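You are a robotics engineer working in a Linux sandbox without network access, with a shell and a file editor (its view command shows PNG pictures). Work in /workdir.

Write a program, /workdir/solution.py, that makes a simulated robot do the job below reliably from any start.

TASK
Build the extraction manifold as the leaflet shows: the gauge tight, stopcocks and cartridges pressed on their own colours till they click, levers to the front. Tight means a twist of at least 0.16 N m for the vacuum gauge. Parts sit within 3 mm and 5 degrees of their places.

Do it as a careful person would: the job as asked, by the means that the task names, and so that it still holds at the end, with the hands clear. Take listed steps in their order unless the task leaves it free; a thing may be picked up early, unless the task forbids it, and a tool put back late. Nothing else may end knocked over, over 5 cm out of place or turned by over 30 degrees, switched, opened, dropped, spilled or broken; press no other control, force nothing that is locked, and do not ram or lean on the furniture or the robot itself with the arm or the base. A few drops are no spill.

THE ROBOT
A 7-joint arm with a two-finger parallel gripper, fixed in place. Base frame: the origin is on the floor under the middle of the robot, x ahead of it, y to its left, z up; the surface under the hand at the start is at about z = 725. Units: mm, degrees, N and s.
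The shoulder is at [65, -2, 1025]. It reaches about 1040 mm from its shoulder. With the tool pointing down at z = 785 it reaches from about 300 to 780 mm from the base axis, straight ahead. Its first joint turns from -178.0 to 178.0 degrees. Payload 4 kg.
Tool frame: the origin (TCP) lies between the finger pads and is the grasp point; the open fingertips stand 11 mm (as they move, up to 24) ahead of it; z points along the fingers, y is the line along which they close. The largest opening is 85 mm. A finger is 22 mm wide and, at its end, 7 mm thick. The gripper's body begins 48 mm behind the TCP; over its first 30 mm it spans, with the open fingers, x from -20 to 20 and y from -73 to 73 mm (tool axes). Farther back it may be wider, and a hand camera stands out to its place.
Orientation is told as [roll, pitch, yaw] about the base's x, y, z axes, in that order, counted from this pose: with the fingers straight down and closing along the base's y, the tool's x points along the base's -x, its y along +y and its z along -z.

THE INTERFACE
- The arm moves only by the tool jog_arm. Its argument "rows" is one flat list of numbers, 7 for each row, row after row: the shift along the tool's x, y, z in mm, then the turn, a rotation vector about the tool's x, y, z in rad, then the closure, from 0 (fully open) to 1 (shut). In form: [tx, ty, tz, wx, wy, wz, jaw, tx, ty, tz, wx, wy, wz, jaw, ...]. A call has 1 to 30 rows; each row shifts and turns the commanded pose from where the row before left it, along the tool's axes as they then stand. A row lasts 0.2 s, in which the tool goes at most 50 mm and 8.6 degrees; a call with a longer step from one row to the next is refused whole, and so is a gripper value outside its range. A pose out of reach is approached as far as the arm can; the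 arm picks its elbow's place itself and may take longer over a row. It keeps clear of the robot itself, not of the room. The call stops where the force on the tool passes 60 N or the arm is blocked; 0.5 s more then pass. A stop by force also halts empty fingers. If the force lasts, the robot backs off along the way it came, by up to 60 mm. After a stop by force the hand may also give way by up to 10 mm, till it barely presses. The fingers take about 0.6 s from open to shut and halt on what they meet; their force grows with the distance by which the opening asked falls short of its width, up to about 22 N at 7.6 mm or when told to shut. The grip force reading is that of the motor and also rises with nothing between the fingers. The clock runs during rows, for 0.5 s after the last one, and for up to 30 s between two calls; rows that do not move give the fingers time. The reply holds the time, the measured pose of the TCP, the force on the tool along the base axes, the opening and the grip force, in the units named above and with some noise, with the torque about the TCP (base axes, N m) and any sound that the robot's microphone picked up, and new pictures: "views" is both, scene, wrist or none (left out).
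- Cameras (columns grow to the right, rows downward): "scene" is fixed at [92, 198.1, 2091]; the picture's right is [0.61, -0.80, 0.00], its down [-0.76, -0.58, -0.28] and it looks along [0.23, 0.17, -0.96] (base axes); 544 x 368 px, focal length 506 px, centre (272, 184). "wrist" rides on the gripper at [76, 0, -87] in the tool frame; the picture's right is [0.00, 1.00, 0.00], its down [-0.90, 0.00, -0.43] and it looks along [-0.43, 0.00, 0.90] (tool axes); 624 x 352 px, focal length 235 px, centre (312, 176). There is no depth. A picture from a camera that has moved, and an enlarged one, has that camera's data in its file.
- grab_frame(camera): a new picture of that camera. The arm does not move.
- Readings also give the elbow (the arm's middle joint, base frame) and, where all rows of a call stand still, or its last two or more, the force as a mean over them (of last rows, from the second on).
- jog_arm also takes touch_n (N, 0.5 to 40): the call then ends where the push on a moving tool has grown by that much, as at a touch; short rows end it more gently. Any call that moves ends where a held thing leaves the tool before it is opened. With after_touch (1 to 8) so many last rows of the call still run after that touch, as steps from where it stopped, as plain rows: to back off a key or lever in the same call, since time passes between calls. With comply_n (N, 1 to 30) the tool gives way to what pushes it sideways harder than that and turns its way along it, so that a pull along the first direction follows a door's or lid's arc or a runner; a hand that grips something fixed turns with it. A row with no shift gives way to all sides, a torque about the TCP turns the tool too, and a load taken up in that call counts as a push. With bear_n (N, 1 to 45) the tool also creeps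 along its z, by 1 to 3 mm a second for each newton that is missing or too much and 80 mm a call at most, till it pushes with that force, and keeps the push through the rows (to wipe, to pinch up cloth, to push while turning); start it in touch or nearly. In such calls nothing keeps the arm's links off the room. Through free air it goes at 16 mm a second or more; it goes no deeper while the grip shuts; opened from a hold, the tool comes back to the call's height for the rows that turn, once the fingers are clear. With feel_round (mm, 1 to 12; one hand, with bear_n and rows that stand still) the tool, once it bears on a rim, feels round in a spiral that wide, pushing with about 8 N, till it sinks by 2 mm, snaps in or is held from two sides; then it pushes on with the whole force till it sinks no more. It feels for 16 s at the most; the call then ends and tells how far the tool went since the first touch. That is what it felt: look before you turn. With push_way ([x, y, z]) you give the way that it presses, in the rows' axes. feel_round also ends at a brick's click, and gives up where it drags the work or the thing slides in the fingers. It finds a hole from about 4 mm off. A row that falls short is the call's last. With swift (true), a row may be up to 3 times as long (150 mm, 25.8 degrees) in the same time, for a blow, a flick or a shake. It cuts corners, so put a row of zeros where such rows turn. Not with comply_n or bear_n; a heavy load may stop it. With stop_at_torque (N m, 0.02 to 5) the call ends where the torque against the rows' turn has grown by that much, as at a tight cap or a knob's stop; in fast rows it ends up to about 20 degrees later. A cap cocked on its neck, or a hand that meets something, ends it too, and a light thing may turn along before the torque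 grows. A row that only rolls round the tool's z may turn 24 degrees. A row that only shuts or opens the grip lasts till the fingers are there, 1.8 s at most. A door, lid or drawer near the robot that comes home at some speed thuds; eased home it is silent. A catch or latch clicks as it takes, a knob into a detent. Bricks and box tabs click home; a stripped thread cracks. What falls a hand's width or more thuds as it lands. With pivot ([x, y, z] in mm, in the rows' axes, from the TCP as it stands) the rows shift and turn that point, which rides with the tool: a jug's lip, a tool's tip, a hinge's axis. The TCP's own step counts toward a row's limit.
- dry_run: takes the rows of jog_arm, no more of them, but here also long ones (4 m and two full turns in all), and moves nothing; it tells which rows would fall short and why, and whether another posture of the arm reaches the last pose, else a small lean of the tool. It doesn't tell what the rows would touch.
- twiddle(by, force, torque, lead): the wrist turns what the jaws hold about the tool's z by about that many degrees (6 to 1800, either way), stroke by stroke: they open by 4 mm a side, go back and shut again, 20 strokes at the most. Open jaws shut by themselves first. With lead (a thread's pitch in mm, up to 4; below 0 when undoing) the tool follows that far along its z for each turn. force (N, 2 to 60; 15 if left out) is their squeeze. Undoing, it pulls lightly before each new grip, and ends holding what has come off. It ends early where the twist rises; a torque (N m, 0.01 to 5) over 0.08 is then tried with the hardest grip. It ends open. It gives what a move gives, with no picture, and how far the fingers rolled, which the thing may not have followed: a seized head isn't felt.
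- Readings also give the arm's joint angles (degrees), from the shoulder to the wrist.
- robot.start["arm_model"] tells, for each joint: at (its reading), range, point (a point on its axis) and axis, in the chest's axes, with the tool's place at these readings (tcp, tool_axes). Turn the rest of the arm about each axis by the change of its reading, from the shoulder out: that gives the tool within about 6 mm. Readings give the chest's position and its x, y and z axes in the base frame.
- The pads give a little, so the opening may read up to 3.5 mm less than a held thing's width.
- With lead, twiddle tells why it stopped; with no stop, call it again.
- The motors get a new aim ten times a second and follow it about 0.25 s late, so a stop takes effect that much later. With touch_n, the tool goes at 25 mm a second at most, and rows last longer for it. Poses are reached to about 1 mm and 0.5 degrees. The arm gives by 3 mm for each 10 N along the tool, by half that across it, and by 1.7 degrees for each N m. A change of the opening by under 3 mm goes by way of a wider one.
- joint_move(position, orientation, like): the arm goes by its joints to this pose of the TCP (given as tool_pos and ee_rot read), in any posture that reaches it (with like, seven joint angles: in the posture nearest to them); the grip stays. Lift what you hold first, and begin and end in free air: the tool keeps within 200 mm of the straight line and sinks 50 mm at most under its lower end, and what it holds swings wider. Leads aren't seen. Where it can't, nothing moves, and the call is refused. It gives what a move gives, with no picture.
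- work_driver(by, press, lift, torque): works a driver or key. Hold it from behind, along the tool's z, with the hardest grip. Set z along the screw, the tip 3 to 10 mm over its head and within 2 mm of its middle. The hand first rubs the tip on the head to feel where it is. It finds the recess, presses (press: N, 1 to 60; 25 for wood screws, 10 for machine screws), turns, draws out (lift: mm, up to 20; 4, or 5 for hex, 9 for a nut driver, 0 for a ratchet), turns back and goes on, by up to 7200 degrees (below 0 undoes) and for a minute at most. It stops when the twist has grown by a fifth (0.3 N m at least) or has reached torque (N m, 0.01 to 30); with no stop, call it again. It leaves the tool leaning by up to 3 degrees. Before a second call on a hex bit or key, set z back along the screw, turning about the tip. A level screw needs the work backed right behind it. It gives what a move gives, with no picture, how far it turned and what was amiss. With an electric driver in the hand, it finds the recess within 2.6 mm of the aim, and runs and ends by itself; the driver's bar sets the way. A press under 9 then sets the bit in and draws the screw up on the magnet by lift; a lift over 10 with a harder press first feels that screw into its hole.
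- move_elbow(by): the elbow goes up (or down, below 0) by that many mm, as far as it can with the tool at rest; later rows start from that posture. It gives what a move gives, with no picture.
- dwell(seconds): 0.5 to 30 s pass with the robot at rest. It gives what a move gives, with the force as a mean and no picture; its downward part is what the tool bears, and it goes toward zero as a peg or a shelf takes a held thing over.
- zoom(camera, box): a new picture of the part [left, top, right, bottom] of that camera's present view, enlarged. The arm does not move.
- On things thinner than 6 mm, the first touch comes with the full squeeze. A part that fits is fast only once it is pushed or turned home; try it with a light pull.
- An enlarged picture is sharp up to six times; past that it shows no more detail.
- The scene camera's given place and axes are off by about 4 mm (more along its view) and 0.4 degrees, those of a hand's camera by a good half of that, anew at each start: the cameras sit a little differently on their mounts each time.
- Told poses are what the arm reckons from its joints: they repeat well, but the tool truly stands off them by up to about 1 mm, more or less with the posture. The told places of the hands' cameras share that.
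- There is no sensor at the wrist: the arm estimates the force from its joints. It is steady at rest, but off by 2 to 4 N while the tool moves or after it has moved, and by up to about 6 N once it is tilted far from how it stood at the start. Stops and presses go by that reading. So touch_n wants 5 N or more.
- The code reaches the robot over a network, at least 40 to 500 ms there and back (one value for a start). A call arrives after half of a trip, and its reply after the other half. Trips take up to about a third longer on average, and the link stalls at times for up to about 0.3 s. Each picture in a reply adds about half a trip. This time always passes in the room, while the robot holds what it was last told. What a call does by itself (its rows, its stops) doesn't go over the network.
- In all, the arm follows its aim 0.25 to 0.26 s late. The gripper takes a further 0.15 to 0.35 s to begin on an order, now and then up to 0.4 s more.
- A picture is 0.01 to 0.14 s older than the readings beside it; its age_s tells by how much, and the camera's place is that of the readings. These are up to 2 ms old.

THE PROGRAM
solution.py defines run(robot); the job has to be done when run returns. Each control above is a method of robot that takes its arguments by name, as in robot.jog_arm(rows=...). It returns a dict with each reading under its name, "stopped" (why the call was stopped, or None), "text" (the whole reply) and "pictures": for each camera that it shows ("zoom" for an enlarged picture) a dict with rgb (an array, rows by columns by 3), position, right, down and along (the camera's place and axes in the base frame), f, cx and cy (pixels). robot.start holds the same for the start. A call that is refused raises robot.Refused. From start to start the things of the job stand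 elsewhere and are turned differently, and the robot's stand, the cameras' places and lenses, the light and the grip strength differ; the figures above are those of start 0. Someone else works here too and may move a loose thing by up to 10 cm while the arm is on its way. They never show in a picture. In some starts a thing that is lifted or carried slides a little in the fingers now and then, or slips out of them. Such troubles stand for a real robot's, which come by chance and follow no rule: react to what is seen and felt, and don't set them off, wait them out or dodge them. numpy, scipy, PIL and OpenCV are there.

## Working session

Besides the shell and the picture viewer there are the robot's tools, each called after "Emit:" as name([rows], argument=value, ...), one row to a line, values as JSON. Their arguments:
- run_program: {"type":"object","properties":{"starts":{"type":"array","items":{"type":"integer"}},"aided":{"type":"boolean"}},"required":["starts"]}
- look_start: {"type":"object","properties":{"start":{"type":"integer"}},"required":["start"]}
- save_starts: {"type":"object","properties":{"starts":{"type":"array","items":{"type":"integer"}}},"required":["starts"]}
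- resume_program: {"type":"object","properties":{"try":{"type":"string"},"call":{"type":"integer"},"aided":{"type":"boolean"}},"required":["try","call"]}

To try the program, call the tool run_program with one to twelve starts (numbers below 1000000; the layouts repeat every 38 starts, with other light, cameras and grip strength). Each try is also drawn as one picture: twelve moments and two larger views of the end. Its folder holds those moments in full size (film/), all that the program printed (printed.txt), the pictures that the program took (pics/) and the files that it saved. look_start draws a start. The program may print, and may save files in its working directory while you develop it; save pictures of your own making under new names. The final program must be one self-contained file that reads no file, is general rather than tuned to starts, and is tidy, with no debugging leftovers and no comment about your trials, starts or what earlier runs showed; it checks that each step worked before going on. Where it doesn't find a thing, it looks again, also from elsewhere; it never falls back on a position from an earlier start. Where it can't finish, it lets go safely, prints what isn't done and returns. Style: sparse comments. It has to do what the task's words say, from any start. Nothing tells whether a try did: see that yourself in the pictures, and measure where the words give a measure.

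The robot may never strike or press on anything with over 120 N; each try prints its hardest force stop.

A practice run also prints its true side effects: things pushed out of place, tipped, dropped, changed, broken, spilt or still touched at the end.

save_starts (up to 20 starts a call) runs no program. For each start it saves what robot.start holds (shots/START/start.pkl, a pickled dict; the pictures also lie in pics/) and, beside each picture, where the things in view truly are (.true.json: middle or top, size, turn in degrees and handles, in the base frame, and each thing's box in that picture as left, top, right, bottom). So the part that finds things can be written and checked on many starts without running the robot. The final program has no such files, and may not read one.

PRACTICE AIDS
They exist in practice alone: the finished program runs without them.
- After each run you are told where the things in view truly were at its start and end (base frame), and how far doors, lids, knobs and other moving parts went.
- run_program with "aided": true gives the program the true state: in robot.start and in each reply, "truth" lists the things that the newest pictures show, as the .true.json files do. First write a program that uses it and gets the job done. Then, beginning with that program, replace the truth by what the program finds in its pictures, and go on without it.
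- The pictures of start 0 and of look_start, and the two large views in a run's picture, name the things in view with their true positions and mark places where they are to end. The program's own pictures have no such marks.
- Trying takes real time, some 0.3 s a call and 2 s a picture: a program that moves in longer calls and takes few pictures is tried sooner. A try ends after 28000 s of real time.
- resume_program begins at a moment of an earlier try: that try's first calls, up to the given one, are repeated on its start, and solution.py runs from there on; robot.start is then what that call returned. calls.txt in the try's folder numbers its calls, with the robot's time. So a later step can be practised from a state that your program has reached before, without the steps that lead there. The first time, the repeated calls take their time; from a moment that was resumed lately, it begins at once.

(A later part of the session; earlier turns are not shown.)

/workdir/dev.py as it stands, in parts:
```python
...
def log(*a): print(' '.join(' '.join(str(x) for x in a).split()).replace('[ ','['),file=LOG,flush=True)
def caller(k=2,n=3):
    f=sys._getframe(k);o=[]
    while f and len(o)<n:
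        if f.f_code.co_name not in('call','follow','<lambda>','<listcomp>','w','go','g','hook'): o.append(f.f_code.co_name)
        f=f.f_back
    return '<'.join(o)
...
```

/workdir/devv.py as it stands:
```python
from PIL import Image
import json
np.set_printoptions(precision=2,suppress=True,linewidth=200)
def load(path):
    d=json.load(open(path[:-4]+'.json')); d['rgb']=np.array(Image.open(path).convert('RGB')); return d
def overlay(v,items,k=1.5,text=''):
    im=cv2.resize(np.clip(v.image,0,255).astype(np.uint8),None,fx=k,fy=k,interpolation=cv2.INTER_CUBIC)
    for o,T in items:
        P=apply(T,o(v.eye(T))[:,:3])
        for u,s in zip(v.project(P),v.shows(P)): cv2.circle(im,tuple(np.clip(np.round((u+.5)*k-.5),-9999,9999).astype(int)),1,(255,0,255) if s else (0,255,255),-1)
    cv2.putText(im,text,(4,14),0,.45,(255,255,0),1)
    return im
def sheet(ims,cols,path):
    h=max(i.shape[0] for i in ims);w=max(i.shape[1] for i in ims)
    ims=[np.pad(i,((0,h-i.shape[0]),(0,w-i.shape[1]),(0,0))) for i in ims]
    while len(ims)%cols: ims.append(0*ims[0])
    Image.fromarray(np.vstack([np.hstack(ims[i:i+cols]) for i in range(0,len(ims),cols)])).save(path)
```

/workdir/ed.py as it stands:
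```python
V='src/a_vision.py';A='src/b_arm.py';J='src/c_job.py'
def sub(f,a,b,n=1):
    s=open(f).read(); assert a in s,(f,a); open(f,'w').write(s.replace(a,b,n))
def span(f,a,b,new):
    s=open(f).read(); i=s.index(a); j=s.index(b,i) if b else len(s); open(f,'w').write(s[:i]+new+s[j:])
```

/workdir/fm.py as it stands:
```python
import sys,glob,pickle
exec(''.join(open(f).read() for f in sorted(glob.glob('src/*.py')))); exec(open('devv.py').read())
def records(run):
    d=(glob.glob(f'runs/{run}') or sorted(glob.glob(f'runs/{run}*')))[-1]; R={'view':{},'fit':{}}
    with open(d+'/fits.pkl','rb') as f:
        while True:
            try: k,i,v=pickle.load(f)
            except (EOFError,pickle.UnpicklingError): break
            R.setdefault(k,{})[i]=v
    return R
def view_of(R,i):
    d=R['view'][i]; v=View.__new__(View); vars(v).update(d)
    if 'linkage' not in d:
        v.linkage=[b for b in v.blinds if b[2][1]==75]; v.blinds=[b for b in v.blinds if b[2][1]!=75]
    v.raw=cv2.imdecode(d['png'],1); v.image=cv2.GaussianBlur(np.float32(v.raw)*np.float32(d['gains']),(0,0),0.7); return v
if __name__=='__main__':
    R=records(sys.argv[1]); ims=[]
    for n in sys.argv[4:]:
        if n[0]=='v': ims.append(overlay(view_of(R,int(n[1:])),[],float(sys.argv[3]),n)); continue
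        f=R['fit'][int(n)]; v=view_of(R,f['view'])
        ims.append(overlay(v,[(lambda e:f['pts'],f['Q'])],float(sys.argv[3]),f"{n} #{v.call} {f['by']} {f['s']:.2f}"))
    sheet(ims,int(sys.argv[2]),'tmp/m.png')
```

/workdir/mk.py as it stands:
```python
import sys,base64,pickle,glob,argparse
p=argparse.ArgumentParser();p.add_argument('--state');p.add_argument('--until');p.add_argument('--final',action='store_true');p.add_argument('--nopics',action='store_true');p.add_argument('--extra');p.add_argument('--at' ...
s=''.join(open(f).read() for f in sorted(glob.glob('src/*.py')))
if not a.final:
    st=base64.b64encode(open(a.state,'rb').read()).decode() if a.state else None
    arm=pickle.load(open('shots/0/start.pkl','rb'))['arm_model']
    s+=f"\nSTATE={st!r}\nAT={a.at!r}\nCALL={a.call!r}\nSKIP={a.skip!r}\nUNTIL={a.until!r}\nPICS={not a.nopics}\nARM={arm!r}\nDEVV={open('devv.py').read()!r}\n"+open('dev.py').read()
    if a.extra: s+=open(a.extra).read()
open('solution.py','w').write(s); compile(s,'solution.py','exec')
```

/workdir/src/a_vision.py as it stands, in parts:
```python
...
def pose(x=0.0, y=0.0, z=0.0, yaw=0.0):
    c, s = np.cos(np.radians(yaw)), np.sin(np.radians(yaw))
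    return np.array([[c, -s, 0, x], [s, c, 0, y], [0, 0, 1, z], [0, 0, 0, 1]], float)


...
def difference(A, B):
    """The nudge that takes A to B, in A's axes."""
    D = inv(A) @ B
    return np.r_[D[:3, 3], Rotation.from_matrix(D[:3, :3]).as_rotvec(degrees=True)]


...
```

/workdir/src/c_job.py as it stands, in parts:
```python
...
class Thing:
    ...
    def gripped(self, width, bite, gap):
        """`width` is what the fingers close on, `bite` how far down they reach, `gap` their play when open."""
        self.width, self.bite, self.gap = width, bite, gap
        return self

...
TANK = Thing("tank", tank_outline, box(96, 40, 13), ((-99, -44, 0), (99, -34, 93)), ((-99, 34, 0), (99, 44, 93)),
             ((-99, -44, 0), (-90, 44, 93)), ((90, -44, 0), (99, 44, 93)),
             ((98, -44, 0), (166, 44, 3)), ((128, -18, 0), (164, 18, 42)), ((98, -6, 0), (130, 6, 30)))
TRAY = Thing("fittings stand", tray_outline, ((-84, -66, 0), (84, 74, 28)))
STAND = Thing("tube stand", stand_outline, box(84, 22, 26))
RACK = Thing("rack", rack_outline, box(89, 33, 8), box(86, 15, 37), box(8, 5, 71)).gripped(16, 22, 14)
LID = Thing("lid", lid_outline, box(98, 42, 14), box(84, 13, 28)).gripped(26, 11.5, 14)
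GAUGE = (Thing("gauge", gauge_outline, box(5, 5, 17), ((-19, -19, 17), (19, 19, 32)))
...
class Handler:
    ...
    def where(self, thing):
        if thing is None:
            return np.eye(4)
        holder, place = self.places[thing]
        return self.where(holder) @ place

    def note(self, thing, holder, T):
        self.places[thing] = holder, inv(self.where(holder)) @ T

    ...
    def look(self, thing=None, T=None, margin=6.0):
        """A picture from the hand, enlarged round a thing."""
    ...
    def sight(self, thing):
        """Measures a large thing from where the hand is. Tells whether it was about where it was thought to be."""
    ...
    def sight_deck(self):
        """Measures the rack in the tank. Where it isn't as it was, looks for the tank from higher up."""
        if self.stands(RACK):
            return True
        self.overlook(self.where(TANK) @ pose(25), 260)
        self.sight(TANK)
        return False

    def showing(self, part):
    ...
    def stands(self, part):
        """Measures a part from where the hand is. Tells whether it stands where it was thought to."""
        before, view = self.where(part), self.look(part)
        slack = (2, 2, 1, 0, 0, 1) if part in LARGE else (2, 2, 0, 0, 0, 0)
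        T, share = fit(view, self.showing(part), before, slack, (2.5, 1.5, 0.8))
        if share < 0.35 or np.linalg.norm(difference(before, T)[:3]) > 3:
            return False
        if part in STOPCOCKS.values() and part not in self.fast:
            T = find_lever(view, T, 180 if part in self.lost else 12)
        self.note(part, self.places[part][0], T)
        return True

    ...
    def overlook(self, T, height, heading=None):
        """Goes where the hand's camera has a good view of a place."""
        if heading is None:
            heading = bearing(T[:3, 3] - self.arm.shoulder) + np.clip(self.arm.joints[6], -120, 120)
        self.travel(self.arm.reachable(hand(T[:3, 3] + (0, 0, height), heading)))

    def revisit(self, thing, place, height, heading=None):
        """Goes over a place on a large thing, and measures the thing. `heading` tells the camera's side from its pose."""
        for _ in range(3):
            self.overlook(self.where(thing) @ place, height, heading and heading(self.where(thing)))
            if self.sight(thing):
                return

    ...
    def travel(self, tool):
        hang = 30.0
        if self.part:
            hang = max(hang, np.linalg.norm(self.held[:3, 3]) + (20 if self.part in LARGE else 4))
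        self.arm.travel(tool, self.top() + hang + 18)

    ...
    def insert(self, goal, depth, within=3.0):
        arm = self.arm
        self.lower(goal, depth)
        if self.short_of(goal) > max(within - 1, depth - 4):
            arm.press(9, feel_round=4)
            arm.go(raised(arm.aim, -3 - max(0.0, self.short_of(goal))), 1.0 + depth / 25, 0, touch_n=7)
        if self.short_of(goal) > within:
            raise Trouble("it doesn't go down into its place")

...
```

Emit:
run_program(starts=[39,45,46,47,51,53,54,55], aided=true)

```text
start 39: the program ran to its end; ended at 743 s after 446 calls; force stops 0; side effects: none; picture: runs/025_start39/film.png
truly, at the start (base frame, mm): vacuum tank middle [318.0, 547.0, 771.0], turned 134.0 degrees; grey tube rack middle [197.0, 361.0, 760.0], turned 147.0 degrees; collection tube middle [77.0, 624.0, 763.0], turned -48.0 degrees; collection tube middle [106.0, 593.0, 763.0], turned -48.0 degrees; collection tube middle [134.0, 562.0, 763.0], turned -48.0 degrees; collection tube middle [162.0, 531.0, 763.0], turned -48.0 degrees; manifold lid middle [193.0, 777.0, 739.0], turned 64.0 degrees; red stopcock middle [494.0, 120.0, 762.0], turned -22.0 degrees; red cartridge middle [491.0, 188.0, 763.0], turned -37.0 degrees; yellow stopcock middle [425.0, 172.0, 762.0], turned -57.0 degrees; yellow cartridge middle [558.0, 138.0, 763.0], turned -37.0 degrees; green stopcock middle [529.0, 95.0, 762.0], turned -7.0 degrees; green cartridge middle [458.0, 213.0, 763.0], turned -37.0 degrees; blue stopcock middle [459.0, 146.0, 762.0], turned -47.0 degrees; blue cartridge middle [525.0, 163.0, 763.0], turned -37.0 degrees; vacuum gauge middle [541.0, 219.0, 760.0], turned -37.0 degrees
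truly, at the end (base frame, mm): vacuum tank middle [318.0, 547.0, 771.0], turned 134.0 degrees; grey tube rack middle [342.0, 524.0, 773.0], turned 134.0 degrees; manifold lid middle [340.0, 523.0, 826.0], turned 134.0 degrees; red stopcock middle [387.0, 481.0, 849.0], turned 134.0 degrees; red cartridge middle [384.0, 478.0, 893.0], turned -17.0 degrees; yellow stopcock middle [358.0, 512.0, 849.0], turned 134.0 degrees; yellow cartridge middle [355.0, 508.0, 893.0], turned 15.0 degrees; green stopcock middle [329.0, 542.0, 849.0], turned 133.0 degrees; green cartridge middle [326.0, 539.0, 893.0], turned -18.0 degrees; blue stopcock middle [300.0, 572.0, 849.0], turned 135.0 degrees; blue cartridge middle [297.0, 569.0, 893.0], turned 15.0 degrees; vacuum gauge middle [240.0, 629.0, 774.0], turned 90.0 degrees; white tube stand middle [121.0, 577.0, 738.0], turned -47.0 degrees; leaflet middle [536.0, 657.0, 858.0], turned -58.0 degrees
rack: it doesn't go down into its place
The manifold is built.

start 45: the program ran to its end; ended at 621 s after 398 calls; force stops 0; side effects: none; picture: runs/025_start45/film.png
truly, at the start (base frame, mm): vacuum tank middle [414.0, 436.0, 771.0], turned -82.0 degrees; grey tube rack middle [100.0, 491.0, 760.0], turned -36.0 degrees; collection tube middle [112.0, 605.0, 763.0], turned -46.0 degrees; collection tube middle [141.0, 575.0, 763.0], turned -46.0 degrees; collection tube middle [171.0, 545.0, 763.0], turned -46.0 degrees; collection tube middle [200.0, 515.0, 763.0], turned -46.0 degrees; manifold lid middle [281.0, 716.0, 739.0], turned -129.0 degrees; red stopcock middle [573.0, 160.0, 762.0], turned -10.0 degrees; red cartridge middle [556.0, 226.0, 763.0], turned -25.0 degrees; yellow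 stopcock middle [495.0, 196.0, 762.0], turned -45.0 degrees; yellow cartridge middle [633.0, 190.0, 763.0], turned -25.0 degrees; green stopcock middle [613.0, 142.0, 762.0], turned 5.0 degrees; green cartridge middle [518.0, 243.0, 763.0], turned -25.0 degrees; blue stopcock middle [533.0, 178.0, 762.0], turned -35.0 degrees; blue cartridge middle [594.0, 208.0, 763.0], turned -25.0 degrees; vacuum gauge middle [598.0, 266.0, 760.0], turned -25.0 degrees
truly, at the end (base frame, mm): vacuum tank middle [414.0, 436.0, 771.0], turned -82.0 degrees; grey tube rack middle [409.0, 469.0, 773.0], turned -82.0 degrees; manifold lid middle [408.0, 469.0, 826.0], turned -82.0 degrees; red stopcock middle [395.0, 531.0, 849.0], turned -83.0 degrees; red cartridge middle [400.0, 532.0, 893.0], turned 36.0 degrees; yellow stopcock middle [401.0, 489.0, 849.0], turned -83.0 degrees; yellow cartridge middle [406.0, 490.0, 893.0], turned 8.0 degrees; green stopcock middle [407.0, 448.0, 849.0], turned -82.0 degrees; green cartridge middle [411.0, 448.0, 893.0], turned 8.0 degrees; blue stopcock middle [412.0, 406.0, 849.0], turned -82.0 degrees; blue cartridge middle [417.0, 407.0, 893.0], turned 8.0 degrees; vacuum gauge middle [429.0, 324.0, 774.0], turned 62.0 degrees; white fittings stand middle [577.0, 220.0, 739.0], turned -25.0 degrees; leaflet middle [698.0, 577.0, 858.0], turned -53.0 degrees; white tube stand middle [156.0, 560.0, 738.0], turned -46.0 degrees
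The manifold is built.

start 46: the program ran to its end; ended at 804 s after 487 calls; force stops 0; side effects: none; picture: runs/025_start46/film.png
truly, at the start (base frame, mm): vacuum tank middle [443.0, 480.0, 771.0], turned 42.0 degrees; grey tube rack middle [57.0, 698.0, 760.0], turned 146.0 degrees; collection tube middle [231.0, 615.0, 763.0], turned -38.0 degrees; collection tube middle [264.0, 589.0, 763.0], turned -38.0 degrees; collection tube middle [297.0, 563.0, 763.0], turned -38.0 degrees; collection tube middle [330.0, 537.0, 763.0], turned -38.0 degrees; manifold lid middle [271.0, 800.0, 739.0], turned -11.0 degrees; red stopcock middle [490.0, 140.0, 762.0], turned -32.0 degrees; red cartridge middle [500.0, 207.0, 763.0], turned -47.0 degrees; yellow stopcock middle [432.0, 204.0, 762.0], turned -67.0 degrees; yellow cartridge middle [557.0, 146.0, 763.0], turned -47.0 degrees; green stopcock middle [520.0, 109.0, 762.0], turned -17.0 degrees; green cartridge middle [471.0, 238.0, 763.0], turned -47.0 degrees; blue stopcock middle [460.0, 172.0, 762.0], turned -57.0 degrees; blue cartridge middle [528.0, 177.0, 763.0], turned -47.0 degrees; vacuum gauge middle [554.0, 229.0, 760.0], turned -47.0 degrees
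truly, at the end (base frame, mm): vacuum tank middle [443.0, 480.0, 771.0], turned 42.0 degrees; grey tube rack middle [420.0, 458.0, 773.0], turned 42.0 degrees; manifold lid middle [418.0, 457.0, 826.0], turned 42.0 degrees; red stopcock middle [375.0, 412.0, 849.0], turned 42.0 degrees; red cartridge middle [372.0, 415.0, 893.0], turned -19.0 degrees; yellow stopcock middle [406.0, 440.0, 849.0], turned 43.0 degrees; yellow cartridge middle [403.0, 443.0, 893.0], turned -19.0 degrees; green stopcock middle [437.0, 468.0, 849.0], turned 42.0 degrees; green cartridge middle [434.0, 472.0, 893.0], turned -19.0 degrees; blue stopcock middle [468.0, 496.0, 849.0], turned 41.0 degrees; blue cartridge middle [465.0, 500.0, 893.0], turned -27.0 degrees; vacuum gauge middle [527.0, 556.0, 774.0], turned 0.0 degrees; leaflet middle [662.0, 650.0, 858.0], turned -39.0 degrees; white tube stand middle [280.0, 577.0, 738.0], turned -38.0 degrees; white fittings stand middle [516.0, 195.0, 739.0], turned -47.0 degrees
rack: it slipped out of the fingers
The manifold is built.

start 47: the program ran to its end; ended at 850 s after 437 calls; force stops 0; side effects: none; picture: runs/025_start47/film.png
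truly, at the start (base frame, mm): vacuum tank middle [440.0, 467.0, 771.0], turned -126.0 degrees; grey tube rack middle [91.0, 564.0, 760.0], turned -37.0 degrees; collection tube middle [118.0, 675.0, 763.0], turned -43.0 degrees; collection tube middle [149.0, 646.0, 763.0], turned -43.0 degrees; collection tube middle [180.0, 617.0, 763.0], turned -43.0 degrees; collection tube middle [210.0, 588.0, 763.0], turned -43.0 degrees; manifold lid middle [291.0, 747.0, 739.0], turned 122.0 degrees; red stopcock middle [606.0, 221.0, 762.0], turned 0.0 degrees; red cartridge middle [578.0, 283.0, 763.0], turned -15.0 degrees; yellow stopcock middle [523.0, 243.0, 762.0], turned -35.0 degrees; yellow cartridge middle [659.0, 261.0, 763.0], turned -15.0 degrees; green stopcock middle [648.0, 210.0, 762.0], turned 15.0 degrees; green cartridge middle [538.0, 294.0, 763.0], turned -15.0 degrees; blue stopcock middle [564.0, 232.0, 762.0], turned -25.0 degrees; blue cartridge middle [619.0, 272.0, 763.0], turned -15.0 degrees; vacuum gauge middle [612.0, 330.0, 760.0], turned -15.0 degrees
truly, at the end (base frame, mm): vacuum tank middle [439.0, 467.0, 771.0], turned -126.0 degrees; grey tube rack middle [461.0, 494.0, 773.0], turned -126.0 degrees; manifold lid middle [459.0, 495.0, 826.0], turned -126.0 degrees; red stopcock middle [492.0, 549.0, 849.0], turned -127.0 degrees; red cartridge middle [496.0, 546.0, 893.0], turned -6.0 degrees; yellow stopcock middle [467.0, 515.0, 849.0], turned -127.0 degrees; yellow cartridge middle [471.0, 512.0, 893.0], turned 26.0 degrees; green stopcock middle [442.0, 481.0, 849.0], turned -126.0 degrees; green cartridge middle [446.0, 478.0, 893.0], turned -8.0 degrees; blue stopcock middle [418.0, 447.0, 849.0], turned -126.0 degrees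; blue cartridge middle [422.0, 444.0, 893.0], turned 26.0 degrees; vacuum gauge middle [373.0, 376.0, 774.0], turned 76.0 degrees; white fittings stand middle [600.0, 281.0, 739.0], turned -15.0 degrees; leaflet middle [565.0, 780.0, 858.0], turned -45.0 degrees; white tube stand middle [164.0, 632.0, 738.0], turned -43.0 degrees
The manifold is built.

start 51: the program ran to its end; ended at 799 s after 401 calls; force stops 0; side effects: none; picture: runs/025_start51/film.png
truly, at the start (base frame, mm): vacuum tank middle [231.0, 436.0, 771.0], turned -171.0 degrees; grey tube rack middle [-24.0, 532.0, 760.0], turned -40.0 degrees; collection tube middle [88.0, 691.0, 763.0], turned -65.0 degrees; collection tube middle [106.0, 652.0, 763.0], turned -65.0 degrees; collection tube middle [123.0, 614.0, 763.0], turned -65.0 degrees; collection tube middle [141.0, 576.0, 763.0], turned -65.0 degrees; manifold lid middle [231.0, 829.0, 739.0], turned -146.0 degrees; red stopcock middle [423.0, 261.0, 762.0], turned -56.0 degrees; red cartridge middle [459.0, 319.0, 763.0], turned -71.0 degrees; yellow stopcock middle [395.0, 343.0, 762.0], turned -91.0 degrees; yellow cartridge middle [486.0, 240.0, 763.0], turned -71.0 degrees; green stopcock middle [438.0, 221.0, 762.0], turned -41.0 degrees; green cartridge middle [445.0, 359.0, 763.0], turned -71.0 degrees; blue stopcock middle [409.0, 303.0, 762.0], turned -81.0 degrees; blue cartridge middle [472.0, 280.0, 763.0], turned -71.0 degrees; vacuum gauge middle [517.0, 317.0, 760.0], turned -71.0 degrees
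truly, at the end (base frame, mm): vacuum tank middle [231.0, 436.0, 771.0], turned -171.0 degrees; manifold lid middle [263.0, 441.0, 826.0], turned -171.0 degrees; red stopcock middle [324.0, 455.0, 849.0], turned -173.0 degrees; red cartridge middle [325.0, 450.0, 893.0], turned -54.0 degrees; yellow stopcock middle [283.0, 448.0, 849.0], turned -170.0 degrees; yellow cartridge middle [284.0, 444.0, 893.0], turned -18.0 degrees; green stopcock middle [241.0, 442.0, 849.0], turned -172.0 degrees; green cartridge middle [242.0, 438.0, 893.0], turned -53.0 degrees; blue stopcock middle [200.0, 436.0, 849.0], turned -171.0 degrees; blue cartridge middle [201.0, 432.0, 893.0], turned -19.0 degrees; vacuum gauge middle [119.0, 420.0, 774.0], turned -17.0 degrees; white tube stand middle [115.0, 633.0, 738.0], turned -65.0 degrees; white fittings stand middle [469.0, 301.0, 739.0], turned -70.0 degrees; leaflet middle [553.0, 641.0, 858.0], turned -34.0 degrees
The manifold is built.

start 53: the program ran to its end; ended at 648 s after 403 calls; force stops 0; side effects: none; picture: runs/025_start53/film.png
truly, at the start (base frame, mm): vacuum tank middle [232.0, 517.0, 771.0], turned -146.0 degrees; grey tube rack middle [-29.0, 641.0, 760.0], turned -45.0 degrees; collection tube middle [-9.0, 744.0, 763.0], turned -43.0 degrees; collection tube middle [22.0, 715.0, 763.0], turned -43.0 degrees; collection tube middle [53.0, 687.0, 763.0], turned -43.0 degrees; collection tube middle [84.0, 658.0, 763.0], turned -43.0 degrees; manifold lid middle [149.0, 790.0, 739.0], turned 92.0 degrees; red stopcock middle [422.0, 347.0, 762.0], turned -26.0 degrees; red cartridge middle [424.0, 415.0, 763.0], turned -41.0 degrees; yellow stopcock middle [357.0,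 405.0, 762.0], turned -61.0 degrees; yellow cartridge middle [487.0, 360.0, 763.0], turned -41.0 degrees; green stopcock middle [455.0, 319.0, 762.0], turned -11.0 degrees; green cartridge middle [393.0, 443.0, 763.0], turned -41.0 degrees; blue stopcock middle [389.0, 376.0, 762.0], turned -51.0 degrees; blue cartridge middle [456.0, 387.0, 763.0], turned -41.0 degrees; vacuum gauge middle [476.0, 442.0, 760.0], turned -41.0 degrees
truly, at the end (base frame, mm): vacuum tank middle [232.0, 517.0, 771.0], turned -146.0 degrees; manifold lid middle [259.0, 536.0, 826.0], turned -146.0 degrees; red stopcock middle [309.0, 575.0, 849.0], turned -146.0 degrees; red cartridge middle [312.0, 571.0, 893.0], turned -27.0 degrees; yellow stopcock middle [274.0, 552.0, 849.0], turned -146.0 degrees; yellow cartridge middle [277.0, 548.0, 893.0], turned -28.0 degrees; green stopcock middle [239.0, 529.0, 849.0], turned -147.0 degrees; green cartridge middle [242.0, 525.0, 893.0], turned -27.0 degrees; blue stopcock middle [204.0, 505.0, 849.0], turned -146.0 degrees; blue cartridge middle [207.0, 502.0, 893.0], turned -28.0 degrees; vacuum gauge middle [138.0, 455.0, 774.0], turned 103.0 degrees; white fittings stand middle [443.0, 404.0, 739.0], turned -41.0 degrees; white tube stand middle [38.0, 701.0, 738.0], turned -43.0 degrees; leaflet middle [492.0, 773.0, 858.0], turned -39.0 degrees
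The manifold is built.

start 54: the program ran to its end; ended at 680 s after 405 calls; force stops 0; side effects: none; picture: runs/025_start54/film.png
truly, at the start (base frame, mm): vacuum tank middle [310.0, 424.0, 771.0], turned -121.0 degrees; grey tube rack middle [-36.0, 582.0, 760.0], turned -48.0 degrees; collection tube middle [-24.0, 771.0, 763.0], turned -71.0 degrees; collection tube middle [-10.0, 731.0, 763.0], turned -71.0 degrees; collection tube middle [3.0, 692.0, 763.0], turned -71.0 degrees; collection tube middle [17.0, 652.0, 763.0], turned -71.0 degrees; manifold lid middle [176.0, 569.0, 739.0], turned 107.0 degrees; red stopcock middle [427.0, 223.0, 762.0], turned -48.0 degrees; red cartridge middle [454.0, 285.0, 763.0], turned -63.0 degrees; yellow stopcock middle [387.0, 300.0, 762.0], turned -83.0 degrees; yellow cartridge middle [492.0, 210.0, 763.0], turned -63.0 degrees; green stopcock middle [447.0, 185.0, 762.0], turned -33.0 degrees; green cartridge middle [435.0, 323.0, 763.0], turned -63.0 degrees; blue stopcock middle [407.0, 262.0, 762.0], turned -73.0 degrees; blue cartridge middle [473.0, 248.0, 763.0], turned -63.0 degrees; vacuum gauge middle [511.0, 291.0, 760.0], turned -63.0 degrees
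truly, at the end (base frame, mm): vacuum tank middle [310.0, 424.0, 771.0], turned -121.0 degrees; grey tube rack middle [326.0, 452.0, 773.0], turned -121.0 degrees; manifold lid middle [326.0, 452.0, 826.0], turned -121.0 degrees; red stopcock middle [355.0, 508.0, 849.0], turned -120.0 degrees; red cartridge middle [359.0, 506.0, 893.0], turned -31.0 degrees; yellow stopcock middle [333.0, 472.0, 849.0], turned -120.0 degrees; yellow cartridge middle [337.0, 470.0, 893.0], turned -31.0 degrees; green stopcock middle [312.0, 436.0, 849.0], turned -121.0 degrees; green cartridge middle [316.0, 434.0, 893.0], turned -31.0 degrees; blue stopcock middle [290.0, 400.0, 849.0], turned -120.0 degrees; blue cartridge middle [294.0, 398.0, 893.0], turned -31.0 degrees; vacuum gauge middle [252.0, 327.0, 774.0], turned 80.0 degrees; white fittings stand middle [467.0, 268.0, 739.0], turned -63.0 degrees; leaflet middle [398.0, 723.0, 858.0], turned -46.0 degrees
The manifold is built.

start 55: the program ran to its end; ended at 772 s after 439 calls; force stops 0; side effects: none; picture: runs/025_start55/film.png
truly, at the start (base frame, mm): vacuum tank middle [609.0, 185.0, 771.0], turned 70.0 degrees; grey tube rack middle [475.0, 489.0, 760.0], turned -102.0 degrees; collection tube middle [571.0, 551.0, 763.0], turned -86.0 degrees; collection tube middle [574.0, 509.0, 763.0], turned -86.0 degrees; collection tube middle [577.0, 467.0, 763.0], turned -86.0 degrees; collection tube middle [580.0, 425.0, 763.0], turned -86.0 degrees; manifold lid middle [745.0, 522.0, 739.0], turned -39.0 degrees; red stopcock middle [495.0, -134.0, 762.0], turned -86.0 degrees; red cartridge middle [555.0, -102.0, 763.0], turned -101.0 degrees; yellow stopcock middle [512.0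, -49.0, 762.0], turned -121.0 degrees; yellow cartridge middle [539.0, -184.0, 763.0], turned -101.0 degrees; green stopcock middle [487.0, -177.0, 762.0], turned -71.0 degrees; green cartridge middle [563.0, -61.0, 763.0], turned -101.0 degrees; blue stopcock middle [503.0, -91.0, 762.0], turned -111.0 degrees; blue cartridge middle [547.0, -143.0, 763.0], turned -101.0 degrees; vacuum gauge middle [604.0, -133.0, 760.0], turned -101.0 degrees
truly, at the end (base frame, mm): vacuum tank middle [609.0, 185.0, 771.0], turned 70.0 degrees; grey tube rack middle [597.0, 153.0, 773.0], turned -110.0 degrees; manifold lid middle [597.0, 154.0, 826.0], turned 70.0 degrees; red stopcock middle [580.0, 93.0, 849.0], turned 70.0 degrees; red cartridge middle [576.0, 95.0, 893.0], turned -83.0 degrees; yellow stopcock middle [595.0, 133.0, 849.0], turned 70.0 degrees; yellow cartridge middle [590.0, 135.0, 893.0], turned -84.0 degrees; green stopcock middle [609.0, 172.0, 849.0], turned 70.0 degrees; green cartridge middle [605.0, 174.0, 893.0], turned -84.0 degrees; blue stopcock middle [624.0, 212.0, 849.0], turned 70.0 degrees; blue cartridge middle [619.0, 213.0, 893.0], turned -48.0 degrees; vacuum gauge middle [647.0, 291.0, 774.0], turned 46.0 degrees; white tube stand middle [575.0, 488.0, 738.0], turned -86.0 degrees; leaflet middle [964.0, 173.0, 858.0], turned -88.0 degrees; white fittings stand middle [554.0, -123.0, 739.0], turned -101.0 degrees
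The manifold is built.
```

```bash
cd /workdir && mkdir -p tmp/src_025 && cp src/*.py tmp/src_025/ && awk '/=== rack/,/=== tube 1/' runs/025_start39/log.txt | grep -vE "travel<travel|^fit.*(recognise|revisit)" | cut -c1-175 | head -36
```

```text
=== rack at call 75 real 140
fit50 rack sight<pick s0.20 d[1.5 1.1 0. 0. 0. 0. ] -> [193.6 355.2 725. -32.6 0. ]
#78 152.1 2 close_on<pick [196.0,361.9,825.8] [0.2,0.2,-122.9] F[-0.6,0.4,0.2] M0.01 w30.5 j9,116,-5
#79 153.5 4 align<close_on [196.1,361.5,824.1] [0.2,0.2,-122.4] F[1.5,0.6,0.1] M-0.04 w30.5 j9,116,-4
#80 154.9 4 align<close_on [196.7,360.8,823.0] [0.0,-0.2,-122.4] F[-0.2,0.9,1.2] M-0.03 w30.5 j9,116,-4
#81 157.7 11 close_on<pick touch=9 [196.8,360.8,797.9] [0.0,-0.2,-122.4] F[-0.1,0.6,1.4] M0.04 w30.5 j8,117,-3
#82 159.1 2 grip<close_on [196.7,360.8,797.9] [0.0,-0.3,-122.4] F[-0.5,0.5,0.7] M0.03 w15.9 j8,117,-3
fit54 rack pick<fetch s0.81 d[0. -0.3 0. 0. 0. 0. ] -> [196.7 360.8 725. -32.3 0. ]
fit55 carried __init__<pick s0.84 d[0. 0. 0.2 0. -0.1 0. ] -> [196.7 360.9 785.2 57.6 0.1]
#84 160.5 3 pick<fetch [197.0,360.9,818.0] [0.1,-0.2,-122.4] F[-0.5,-0.7,-2.3] M0.0 w15.9 j8,116,-4
fit56 tank sight<bring s0.81 d[0.3 0.5 0.3 0. 0. 0. ] -> [341.3 523.5 725.8 134.1 0. ]
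#87 164.9 3 bring_large<fit_rack [341.4,522.7,910.7] [-0.1,-0.3,-136.1] F[-0.3,0.5,-0.7] M0.03 w15.9 j15,64,-10
fit57 carried track<check_hold s0.71 d[0. 0.1 -2.6 0. 0.7 0. ] -> [341.3 522.9 895.4 43.9 0.6]
HOLD rack SLID [0.2 -0.1 2.6 0. -0.7 0. ] tilt 0.7 err [-0.9 -0.3 -0.3] yaw 180.0 true tilt 0
#89 165.8 1 lower<insert [341.5,523.8,901.9] [0.0,0.2,-136.1] F[0.0,0.3,-0.9] M-0.01 w15.9 j15,66,-10
#90 167.4 5 align<lower [340.9,523.0,897.5] [0.0,0.2,-136.1] F[-0.3,-0.7,-0.1] M-0.03 w15.9 j15,66,-10
#91 168.8 4 align<lower [340.8,523.0,897.2] [0.0,0.7,-135.6] F[-0.1,-0.5,-0.5] M-0.08 w15.9 j15,67,-10
#92 170.4 4 align<lower [341.0,523.7,896.6] [0.0,0.2,-136.0] F[-0.4,0.5,-1.4] M-0.11 w15.9 j15,66,-10
#93 171.8 4 align<lower [341.7,522.9,897.9] [0.0,0.2,-136.0] F[-1.4,-0.4,-2.4] M-0.08 w15.9 j15,66,-10
#94 174.3 27 lower<insert touch=7 [341.6,522.9,890.2] [0.0,0.6,-136.0] F[1.2,-0.3,-0.1] M-0.05 w15.9 j15,67,-10 >> TOUCH
!!! rack ("it doesn't go down into its place",) insert<fit_rack<attempt<attempt TRUTH [([342.0, 524.0, 850.0], 134.0, 1, [814.0, 886.0])]
#97 182.2 2 lower<insert [197.3,360.8,834.0] [0.0,0.5,-122.7] F[-0.5,0.8,0.0] M0.04 w15.9 j9,116,-5
#98 183.8 5 align<lower [197.3,360.7,828.8] [0.0,0.5,-122.7] F[1.2,0.2,0.2] M0.08 w15.9 j9,116,-4
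#99 185.2 4 align<lower [197.3,360.8,828.4] [0.0,0.5,-122.2] F[0.8,0.4,-0.8] M0.08 w15.9 j9,116,-4
#100 189.6 19 lower<insert touch=7 [197.4,361.7,801.1] [0.0,0.5,-122.2] F[0.2,-0.1,2.1] M0.01 w15.9 j8,117,-3 >> TOUCH
#101 191.0 2 grip<release [197.4,361.7,801.1] [0.0,0.5,-122.2] F[0.2,-0.2,1.6] M-0.02 w30.5 j8,117,-3
#102 192.4 4 release<put_back [197.5,360.6,827.4] [0.0,0.5,-122.2] F[0.6,0.3,-0.5] M-0.04 w30.5 j8,116,-4
#103 193.6 3 release<put_back [197.4,360.6,857.2] [0.0,0.5,-122.2] F[0.9,0.9,0.7] M-0.01 w30.5 j9,114,-5
fit69 rack sight<pick s0.14 d[0.6 -0.6 0. 0. 0. -1.4] -> [197.6 361.2 725. -33.4 0. ]
fit76 rack sight<pick s0.86 d[0.8 0.3 0. 0. 0. 0. ] -> [117.6 421.6 725. -32.1 0. ]
#120 219.1 2 close_on<pick [117.8,421.8,826.1] [-0.1,-0.1,-122.3] F[0.0,0.1,0.2] M0.03 w30.5 j5,108,-20
#121 220.5 4 align<close_on [117.8,421.7,824.2] [-0.1,0.0,-122.3] F[-1.6,0.7,1.0] M0.04 w30.5 j5,108,-20
#122 223.3 11 close_on<pick touch=9 [117.2,421.6,798.4] [-0.1,-0.1,-122.3] F[1.2,0.7,1.2] M0.02 w30.0 j5,110,-20
#123 224.7 2 grip<close_on [117.2,421.6,798.6] [-0.1,0.0,-121.8] F[1.5,1.7,1.5] M-0.01 w15.9 j4,110,-19
fit77 rack pick<fetch s0.54 d[-0.2 -0.2 0. 0. 0. -0.1] -> [117. 421.7 725. -32.2 0. ]
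fit78 carried __init__<pick s0.80 d[0. -0.2 0.4 0. -0.2 0. ] -> [117.2 421.6 785.4 58.2 0.2]
```

```bash
cd /workdir && awk '/=== rack/,/=== tube 1/' runs/025_start46/log.txt | grep -E "!!!|==|HOLD|left|stands|survey|grip" | cut -c1-215 | head -24; grep -h " stands<" runs/025*/log.txt | awk '{print $2, substr($4,2)}' | sort -k1,1 -k2,2n | awk '{a[$1]=a[$1]" "$2; n[$1]++} END{for(k in a) print k, n[k], substr(a[k],1,70)}'
```

```text
=== rack at call 95 real 163
#103 196.7 2 grip<close_on [57.4,697.6,798.7] [0.1,0.0,-124.2] F[0.0,-0.8,0.7] M0.13 w15.9 j14,35,-30
#106 200.3 19 travel<travel [151.4,636.6,928.8] [-0.2,0.3,-150.9] F[3.3,0.6,0.2] M-0.02 w0.0 j18,47,-46 >> stopped in row 8: the held thing left the tool; the commanded pose is now the measured one
!!! rack ('it slipped out of the fingers',) travel<travel<bring<bring_large TRUTH [([52.0, 702.0, 760.0], 145.0, 0, [725.0, 796.0])]
#107 201.7 2 grip<back_off [148.8,637.6,929.4] [-0.4,0.0,-150.6] F[0.9,0.5,0.4] M-0.05 w12.0 j18,47,-46
== regain at call 116
== regained None real 187
#124 228.6 2 grip<close_on [51.3,701.9,798.8] [0.0,0.2,-124.8] F[0.1,-1.2,1.7] M-0.12 w15.9 j10,33,-32
HOLD rack SLID [0.1 0.2 5.4 0. -0.4 0. ] tilt 0.5 err [-0.3 0.7 0.1] yaw 179.3 true tilt 0
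#137 250.5 2 grip<release [419.4,457.4,817.3] [0.0,0.5,132.2] F[0.1,-0.8,0.4] M0.11 w30.3 j30,75,-82
fit71 rack_deck stands<expect s0.92 d[-0.5 1.1 -0.5 0. 0. 0. ] -> [419.6 457.1 738.1 -137.9 0. ]
=== tube 1 at call 140 real 220
stopcock 32  0.63 0.65 0.65 0.66 0.66 0.67 0.68 0.69 0.69 0.70 0.70 0.70 0.71 0.71
rack_deck 40  0.37 0.44 0.56 0.59 0.59 0.60 0.61 0.61 0.61 0.62 0.62 0.64 0.64 0.65
lid 8  0.91 0.96 0.97 0.97 0.98 0.98 0.98 0.98
cartridge 32  0.43 0.48 0.50 0.52 0.53 0.54 0.54 0.55 0.56 0.58 0.60 0.60 0.62 0.63
above 136  0.73 0.74 0.75 0.78 0.79 0.79 0.80 0.80 0.80 0.80 0.80 0.80 0.81 0.81
```

```bash
cd /workdir && grep -E "(rack_deck stands.* s0\.[345]|cartridge stands.* s0\.4)" runs/025*/log.txt | cut -c1-170; grep -hE "^fit[0-9]+ [a-z_]+ sight<(pick|bring)" runs/025*/log.txt | awk '{print $2, substr($4,2)}' | sort -k1,1 -k2,2n | awk '{a[$1]=a[$1]" "$2; n[$1]++} END{for(k in a) print k, n[k], substr(a[k],1,80)}'; grep -h HOLD runs/025*/log.txt | grep -E "SLID" | cut -c1-120
```

```text
runs/025_start39/log.txt:fit115 rack_deck stands<sight_deck s0.59 d[0.3 0. 0.1 0. 0. 0.1] -> [341.6 523.8 739.3 -45.8 0. ]
runs/025_start45/log.txt:fit73 rack_deck stands<sight_deck s0.56 d[-0.3 0.5 -0.3 0. 0. -0.2] -> [409.6 467.2 739. 97.4 0. ]
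runs/025_start45/log.txt:fit80 rack_deck stands<sight_deck s0.37 d[0.4 0.3 -0.2 0. 0. 0.1] -> [409.2 467.6 738.8 97.5 0. ]
runs/025_start45/log.txt:fit138 cartridge stands<expect s0.48 d[0.8 0.3 0. 0. 0. 0. ] -> [406.5 488.7 857.8 7.8 0. ]
runs/025_start45/log.txt:fit145 cartridge stands<expect s0.43 d[0.8 0.6 0. 0. 0. 0. ] -> [412.1 447.6 857.8 7.8 0. ]
runs/025_start46/log.txt:fit90 rack_deck stands<sight_deck s0.59 d[-0.2 -0.2 0.7 0. 0. 0.1] -> [419.2 457.7 738.8 -137.7 0. ]
runs/025_start54/log.txt:fit83 rack_deck stands<sight_deck s0.44 d[0.3 -0.6 0. 0. 0. 0.1] -> [326.5 452.6 739.3 59.2 0. ]
stand 32  0.03 0.05 0.12 0.58 0.59 0.68 0.70 0.74 0.75 0.80 0.82 0.82 0.83 0.85 0.86 0.86
tank 26  0.55 0.65 0.69 0.73 0.73 0.77 0.79 0.81 0.81 0.83 0.84 0.85 0.85 0.85 0.86 0.87
lid 75  0.02 0.03 0.04 0.05 0.15 0.67 0.76 0.84 0.85 0.86 0.86 0.86 0.87 0.87 0.87 0.88
rack 11  0.06 0.09 0.14 0.15 0.15 0.20 0.21 0.85 0.86 0.88 0.92
tray 72  0.60 0.73 0.74 0.75 0.75 0.76 0.77 0.79 0.79 0.80 0.81 0.82 0.82 0.83 0.84 0.84
HOLD gauge SLID [0.1 0.1 8.1 0. -0.3 0. ] tilt 0.2 err [0.1 0.6 -0.5] yaw 3.9 true tilt 0
HOLD rack SLID [0.2 -0.1 2.6 0. -0.7 0. ] tilt 0.7 err [-0.9 -0.3 -0.3] yaw 180.0 true tilt 0
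HOLD lid SLID [-1.3 -0.3 3.8 0. 0.5 0. ] tilt 0.6 err [0.1 -1. -0.3] yaw 0.1 true tilt 0
HOLD red stopcock SLID [-0.6 0. -1.4 0. 2.7 0. ] tilt 2.7 err [-1.3 0.5 -1.6] yaw -14.3 true tilt 2
HOLD rack SLID [0.1 0.2 5.4 0. -0.4 0. ] tilt 0.5 err [-0.3 0.7 0.1] yaw 179.3 true tilt 0
HOLD lid SLID [-1.2 0. 8.2 0. -1.5 0. ] tilt 1.5 err [0.1 -0.7 -0.3] yaw 0.3 true tilt 1
```

```bash
cd /workdir && python3 fm.py 025_start45 2 1 80 145 && grep -B2 -A14 "HOLD red stopcock SLID" runs/025*/log.txt | cut -d- -f2- | cut -c1-170
```

```text
#211 341.7 5 check_lever<fit_stopcock [436.6,535.1,890.2] [-0.1,0.1,-172.3] F[-1.1,0.0,-0.8] M0.06 w12.8 j27,47,-36
fit97 carried track<check_hold s0.85 d[0. 0. 1.4 0. -2.7 0. ] -> [437. 535. 877.7 7.7 2.4]
0.6 0. -1.4 0. 2.7 0. ] tilt 2.7 err [-1.3 0.5 -1.6] yaw -14.3 true tilt 2
#213 343.0 3 check_lever<fit_stopcock [443.0,536.1,888.4] [0.2,-2.4,-172.2] F[-1.6,-1.9,-3.7] M0.07 w12.8 j26,41,-37
fit98 carried track<check_hold s0.84 d[0. 0.2 0. 0. 0.1 0. ] -> [442.9 536. 875.9 7.8 0.3]
HOLD red stopcock tilt 0.3 err [-0.8 0.3 -1.2] yaw -14.2 true tilt 0
fit99 above check_lever<fit_stopcock s0.76 d[0. -0.5 0. 0. 0. 0. ] -> [442.5 535.9 850.8 -82.2 0.3]
#215 344.6 4 lower<plug [400.5,529.8,885.7] [0.0,-2.4,173.3] F[-0.8,-1.6,-0.9] M-0.1 w12.8 j29,54,-50
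#216 346.2 5 align<lower [400.0,530.6,880.2] [0.0,-2.4,173.3] F[-0.9,-1.4,-1.0] M-0.04 w12.8 j28,55,-50
#217 347.6 4 align<lower [400.4,529.9,880.2] [0.0,-2.4,173.3] F[-2.1,-0.9,-1.1] M-0.09 w12.8 j28,55,-50
#218 350.7 13 lower<plug touch=7 [400.5,530.2,868.5] [-0.2,-2.5,173.1] F[-1.0,0.5,3.0] M0.06 w12.8 j28,56,-50 >> heard: snap
#219 351.9 3 press<plug bear_=12 [400.5,530.3,868.5] [-0.2,-2.5,173.0] F[-2.9,-3.3,11.7] M0.07 w12.8 j28,56,-50
#220 353.5 2 grip<release [400.4,530.1,868.5] [0.0,-2.4,173.0] F[-1.0,-0.8,-0.7] M0.06 w23.7 j28,56,-50
#221 354.6 3 release<plug [400.1,529.6,883.5] [-0.5,-2.7,173.1] F[-0.2,0.2,1.0] M-0.13 w23.7 j28,55,-50
#222 355.8 3 release<plug [400.9,529.2,913.8] [-0.2,-2.8,173.1] F[1.0,1.4,-1.5] M0.07 w23.7 j28,52,-51
fit100 stopcock stands<expect s0.78 d[-0.1 0.3 0. 0. 0. 0. ] -> [400.4 530.1 831.6 -82. 0. ]
=== yellow stopcock at call 223 real 347
```

View /workdir/tmp/m.png

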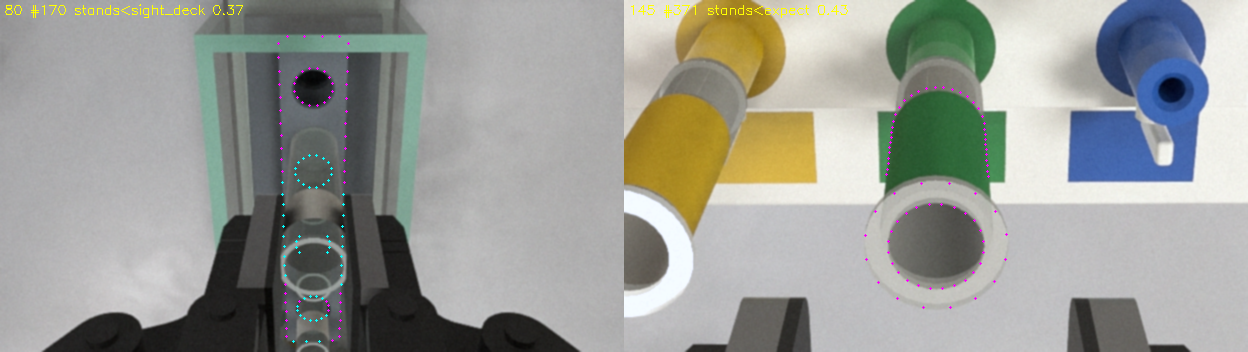

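```bash
cd /workdir && cat > tmp/e.py <<'EOF'
from ed import *
sub(J,"max(within - 1, depth - 4)","max(within - 1, depth - 8)")
sub(J,".gripped(26, 11.5, 14)",".gripped(26, 13, 14)")
sub(J,'''        self.overlook(self.where(TANK) @ pose(25), 260)
        self.sight(TANK)
        return False
''','''        before, tool = self.where(TANK), self.arm.aim
        self.revisit(TANK, pose(25), 260)
        if np.abs(difference(before, self.where(TANK))).max() > 2:
            return False
        self.travel(tool)
        return True
''')
sub(J,'''        before, view = self.where(part), self.look(part)
''','''        holder, before, view = self.places[part][0], self.where(part), self.look(part)
''')
sub(J,"if share < 0.35 or np.linalg.norm(difference(before, T)[:3]) > 3:","if share < (0.5 if holder in (TRAY, STAND) else 0.3) or np.linalg.norm(difference(before, T)[:3]) > 3:")
sub(J,"        self.note(part, self.places[part][0], T)\n","        self.note(part, holder, T)\n")
EOF
PYTHONPATH=. python3 tmp/e.py && cat > tmp/x_drop5.py <<'EOF'

RNG=np.random.default_rng(int(time.time()*1e6)%9999991)
for _n in ('rack','lid'): DROP[_n]=RNG.uniform(.05,.95)
log('DROPS',DROP)
EOF
python3 mk.py --skip gauge,tube,stopcock,cartridge --extra tmp/x_drop5.py
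```

```text
(no output)
```

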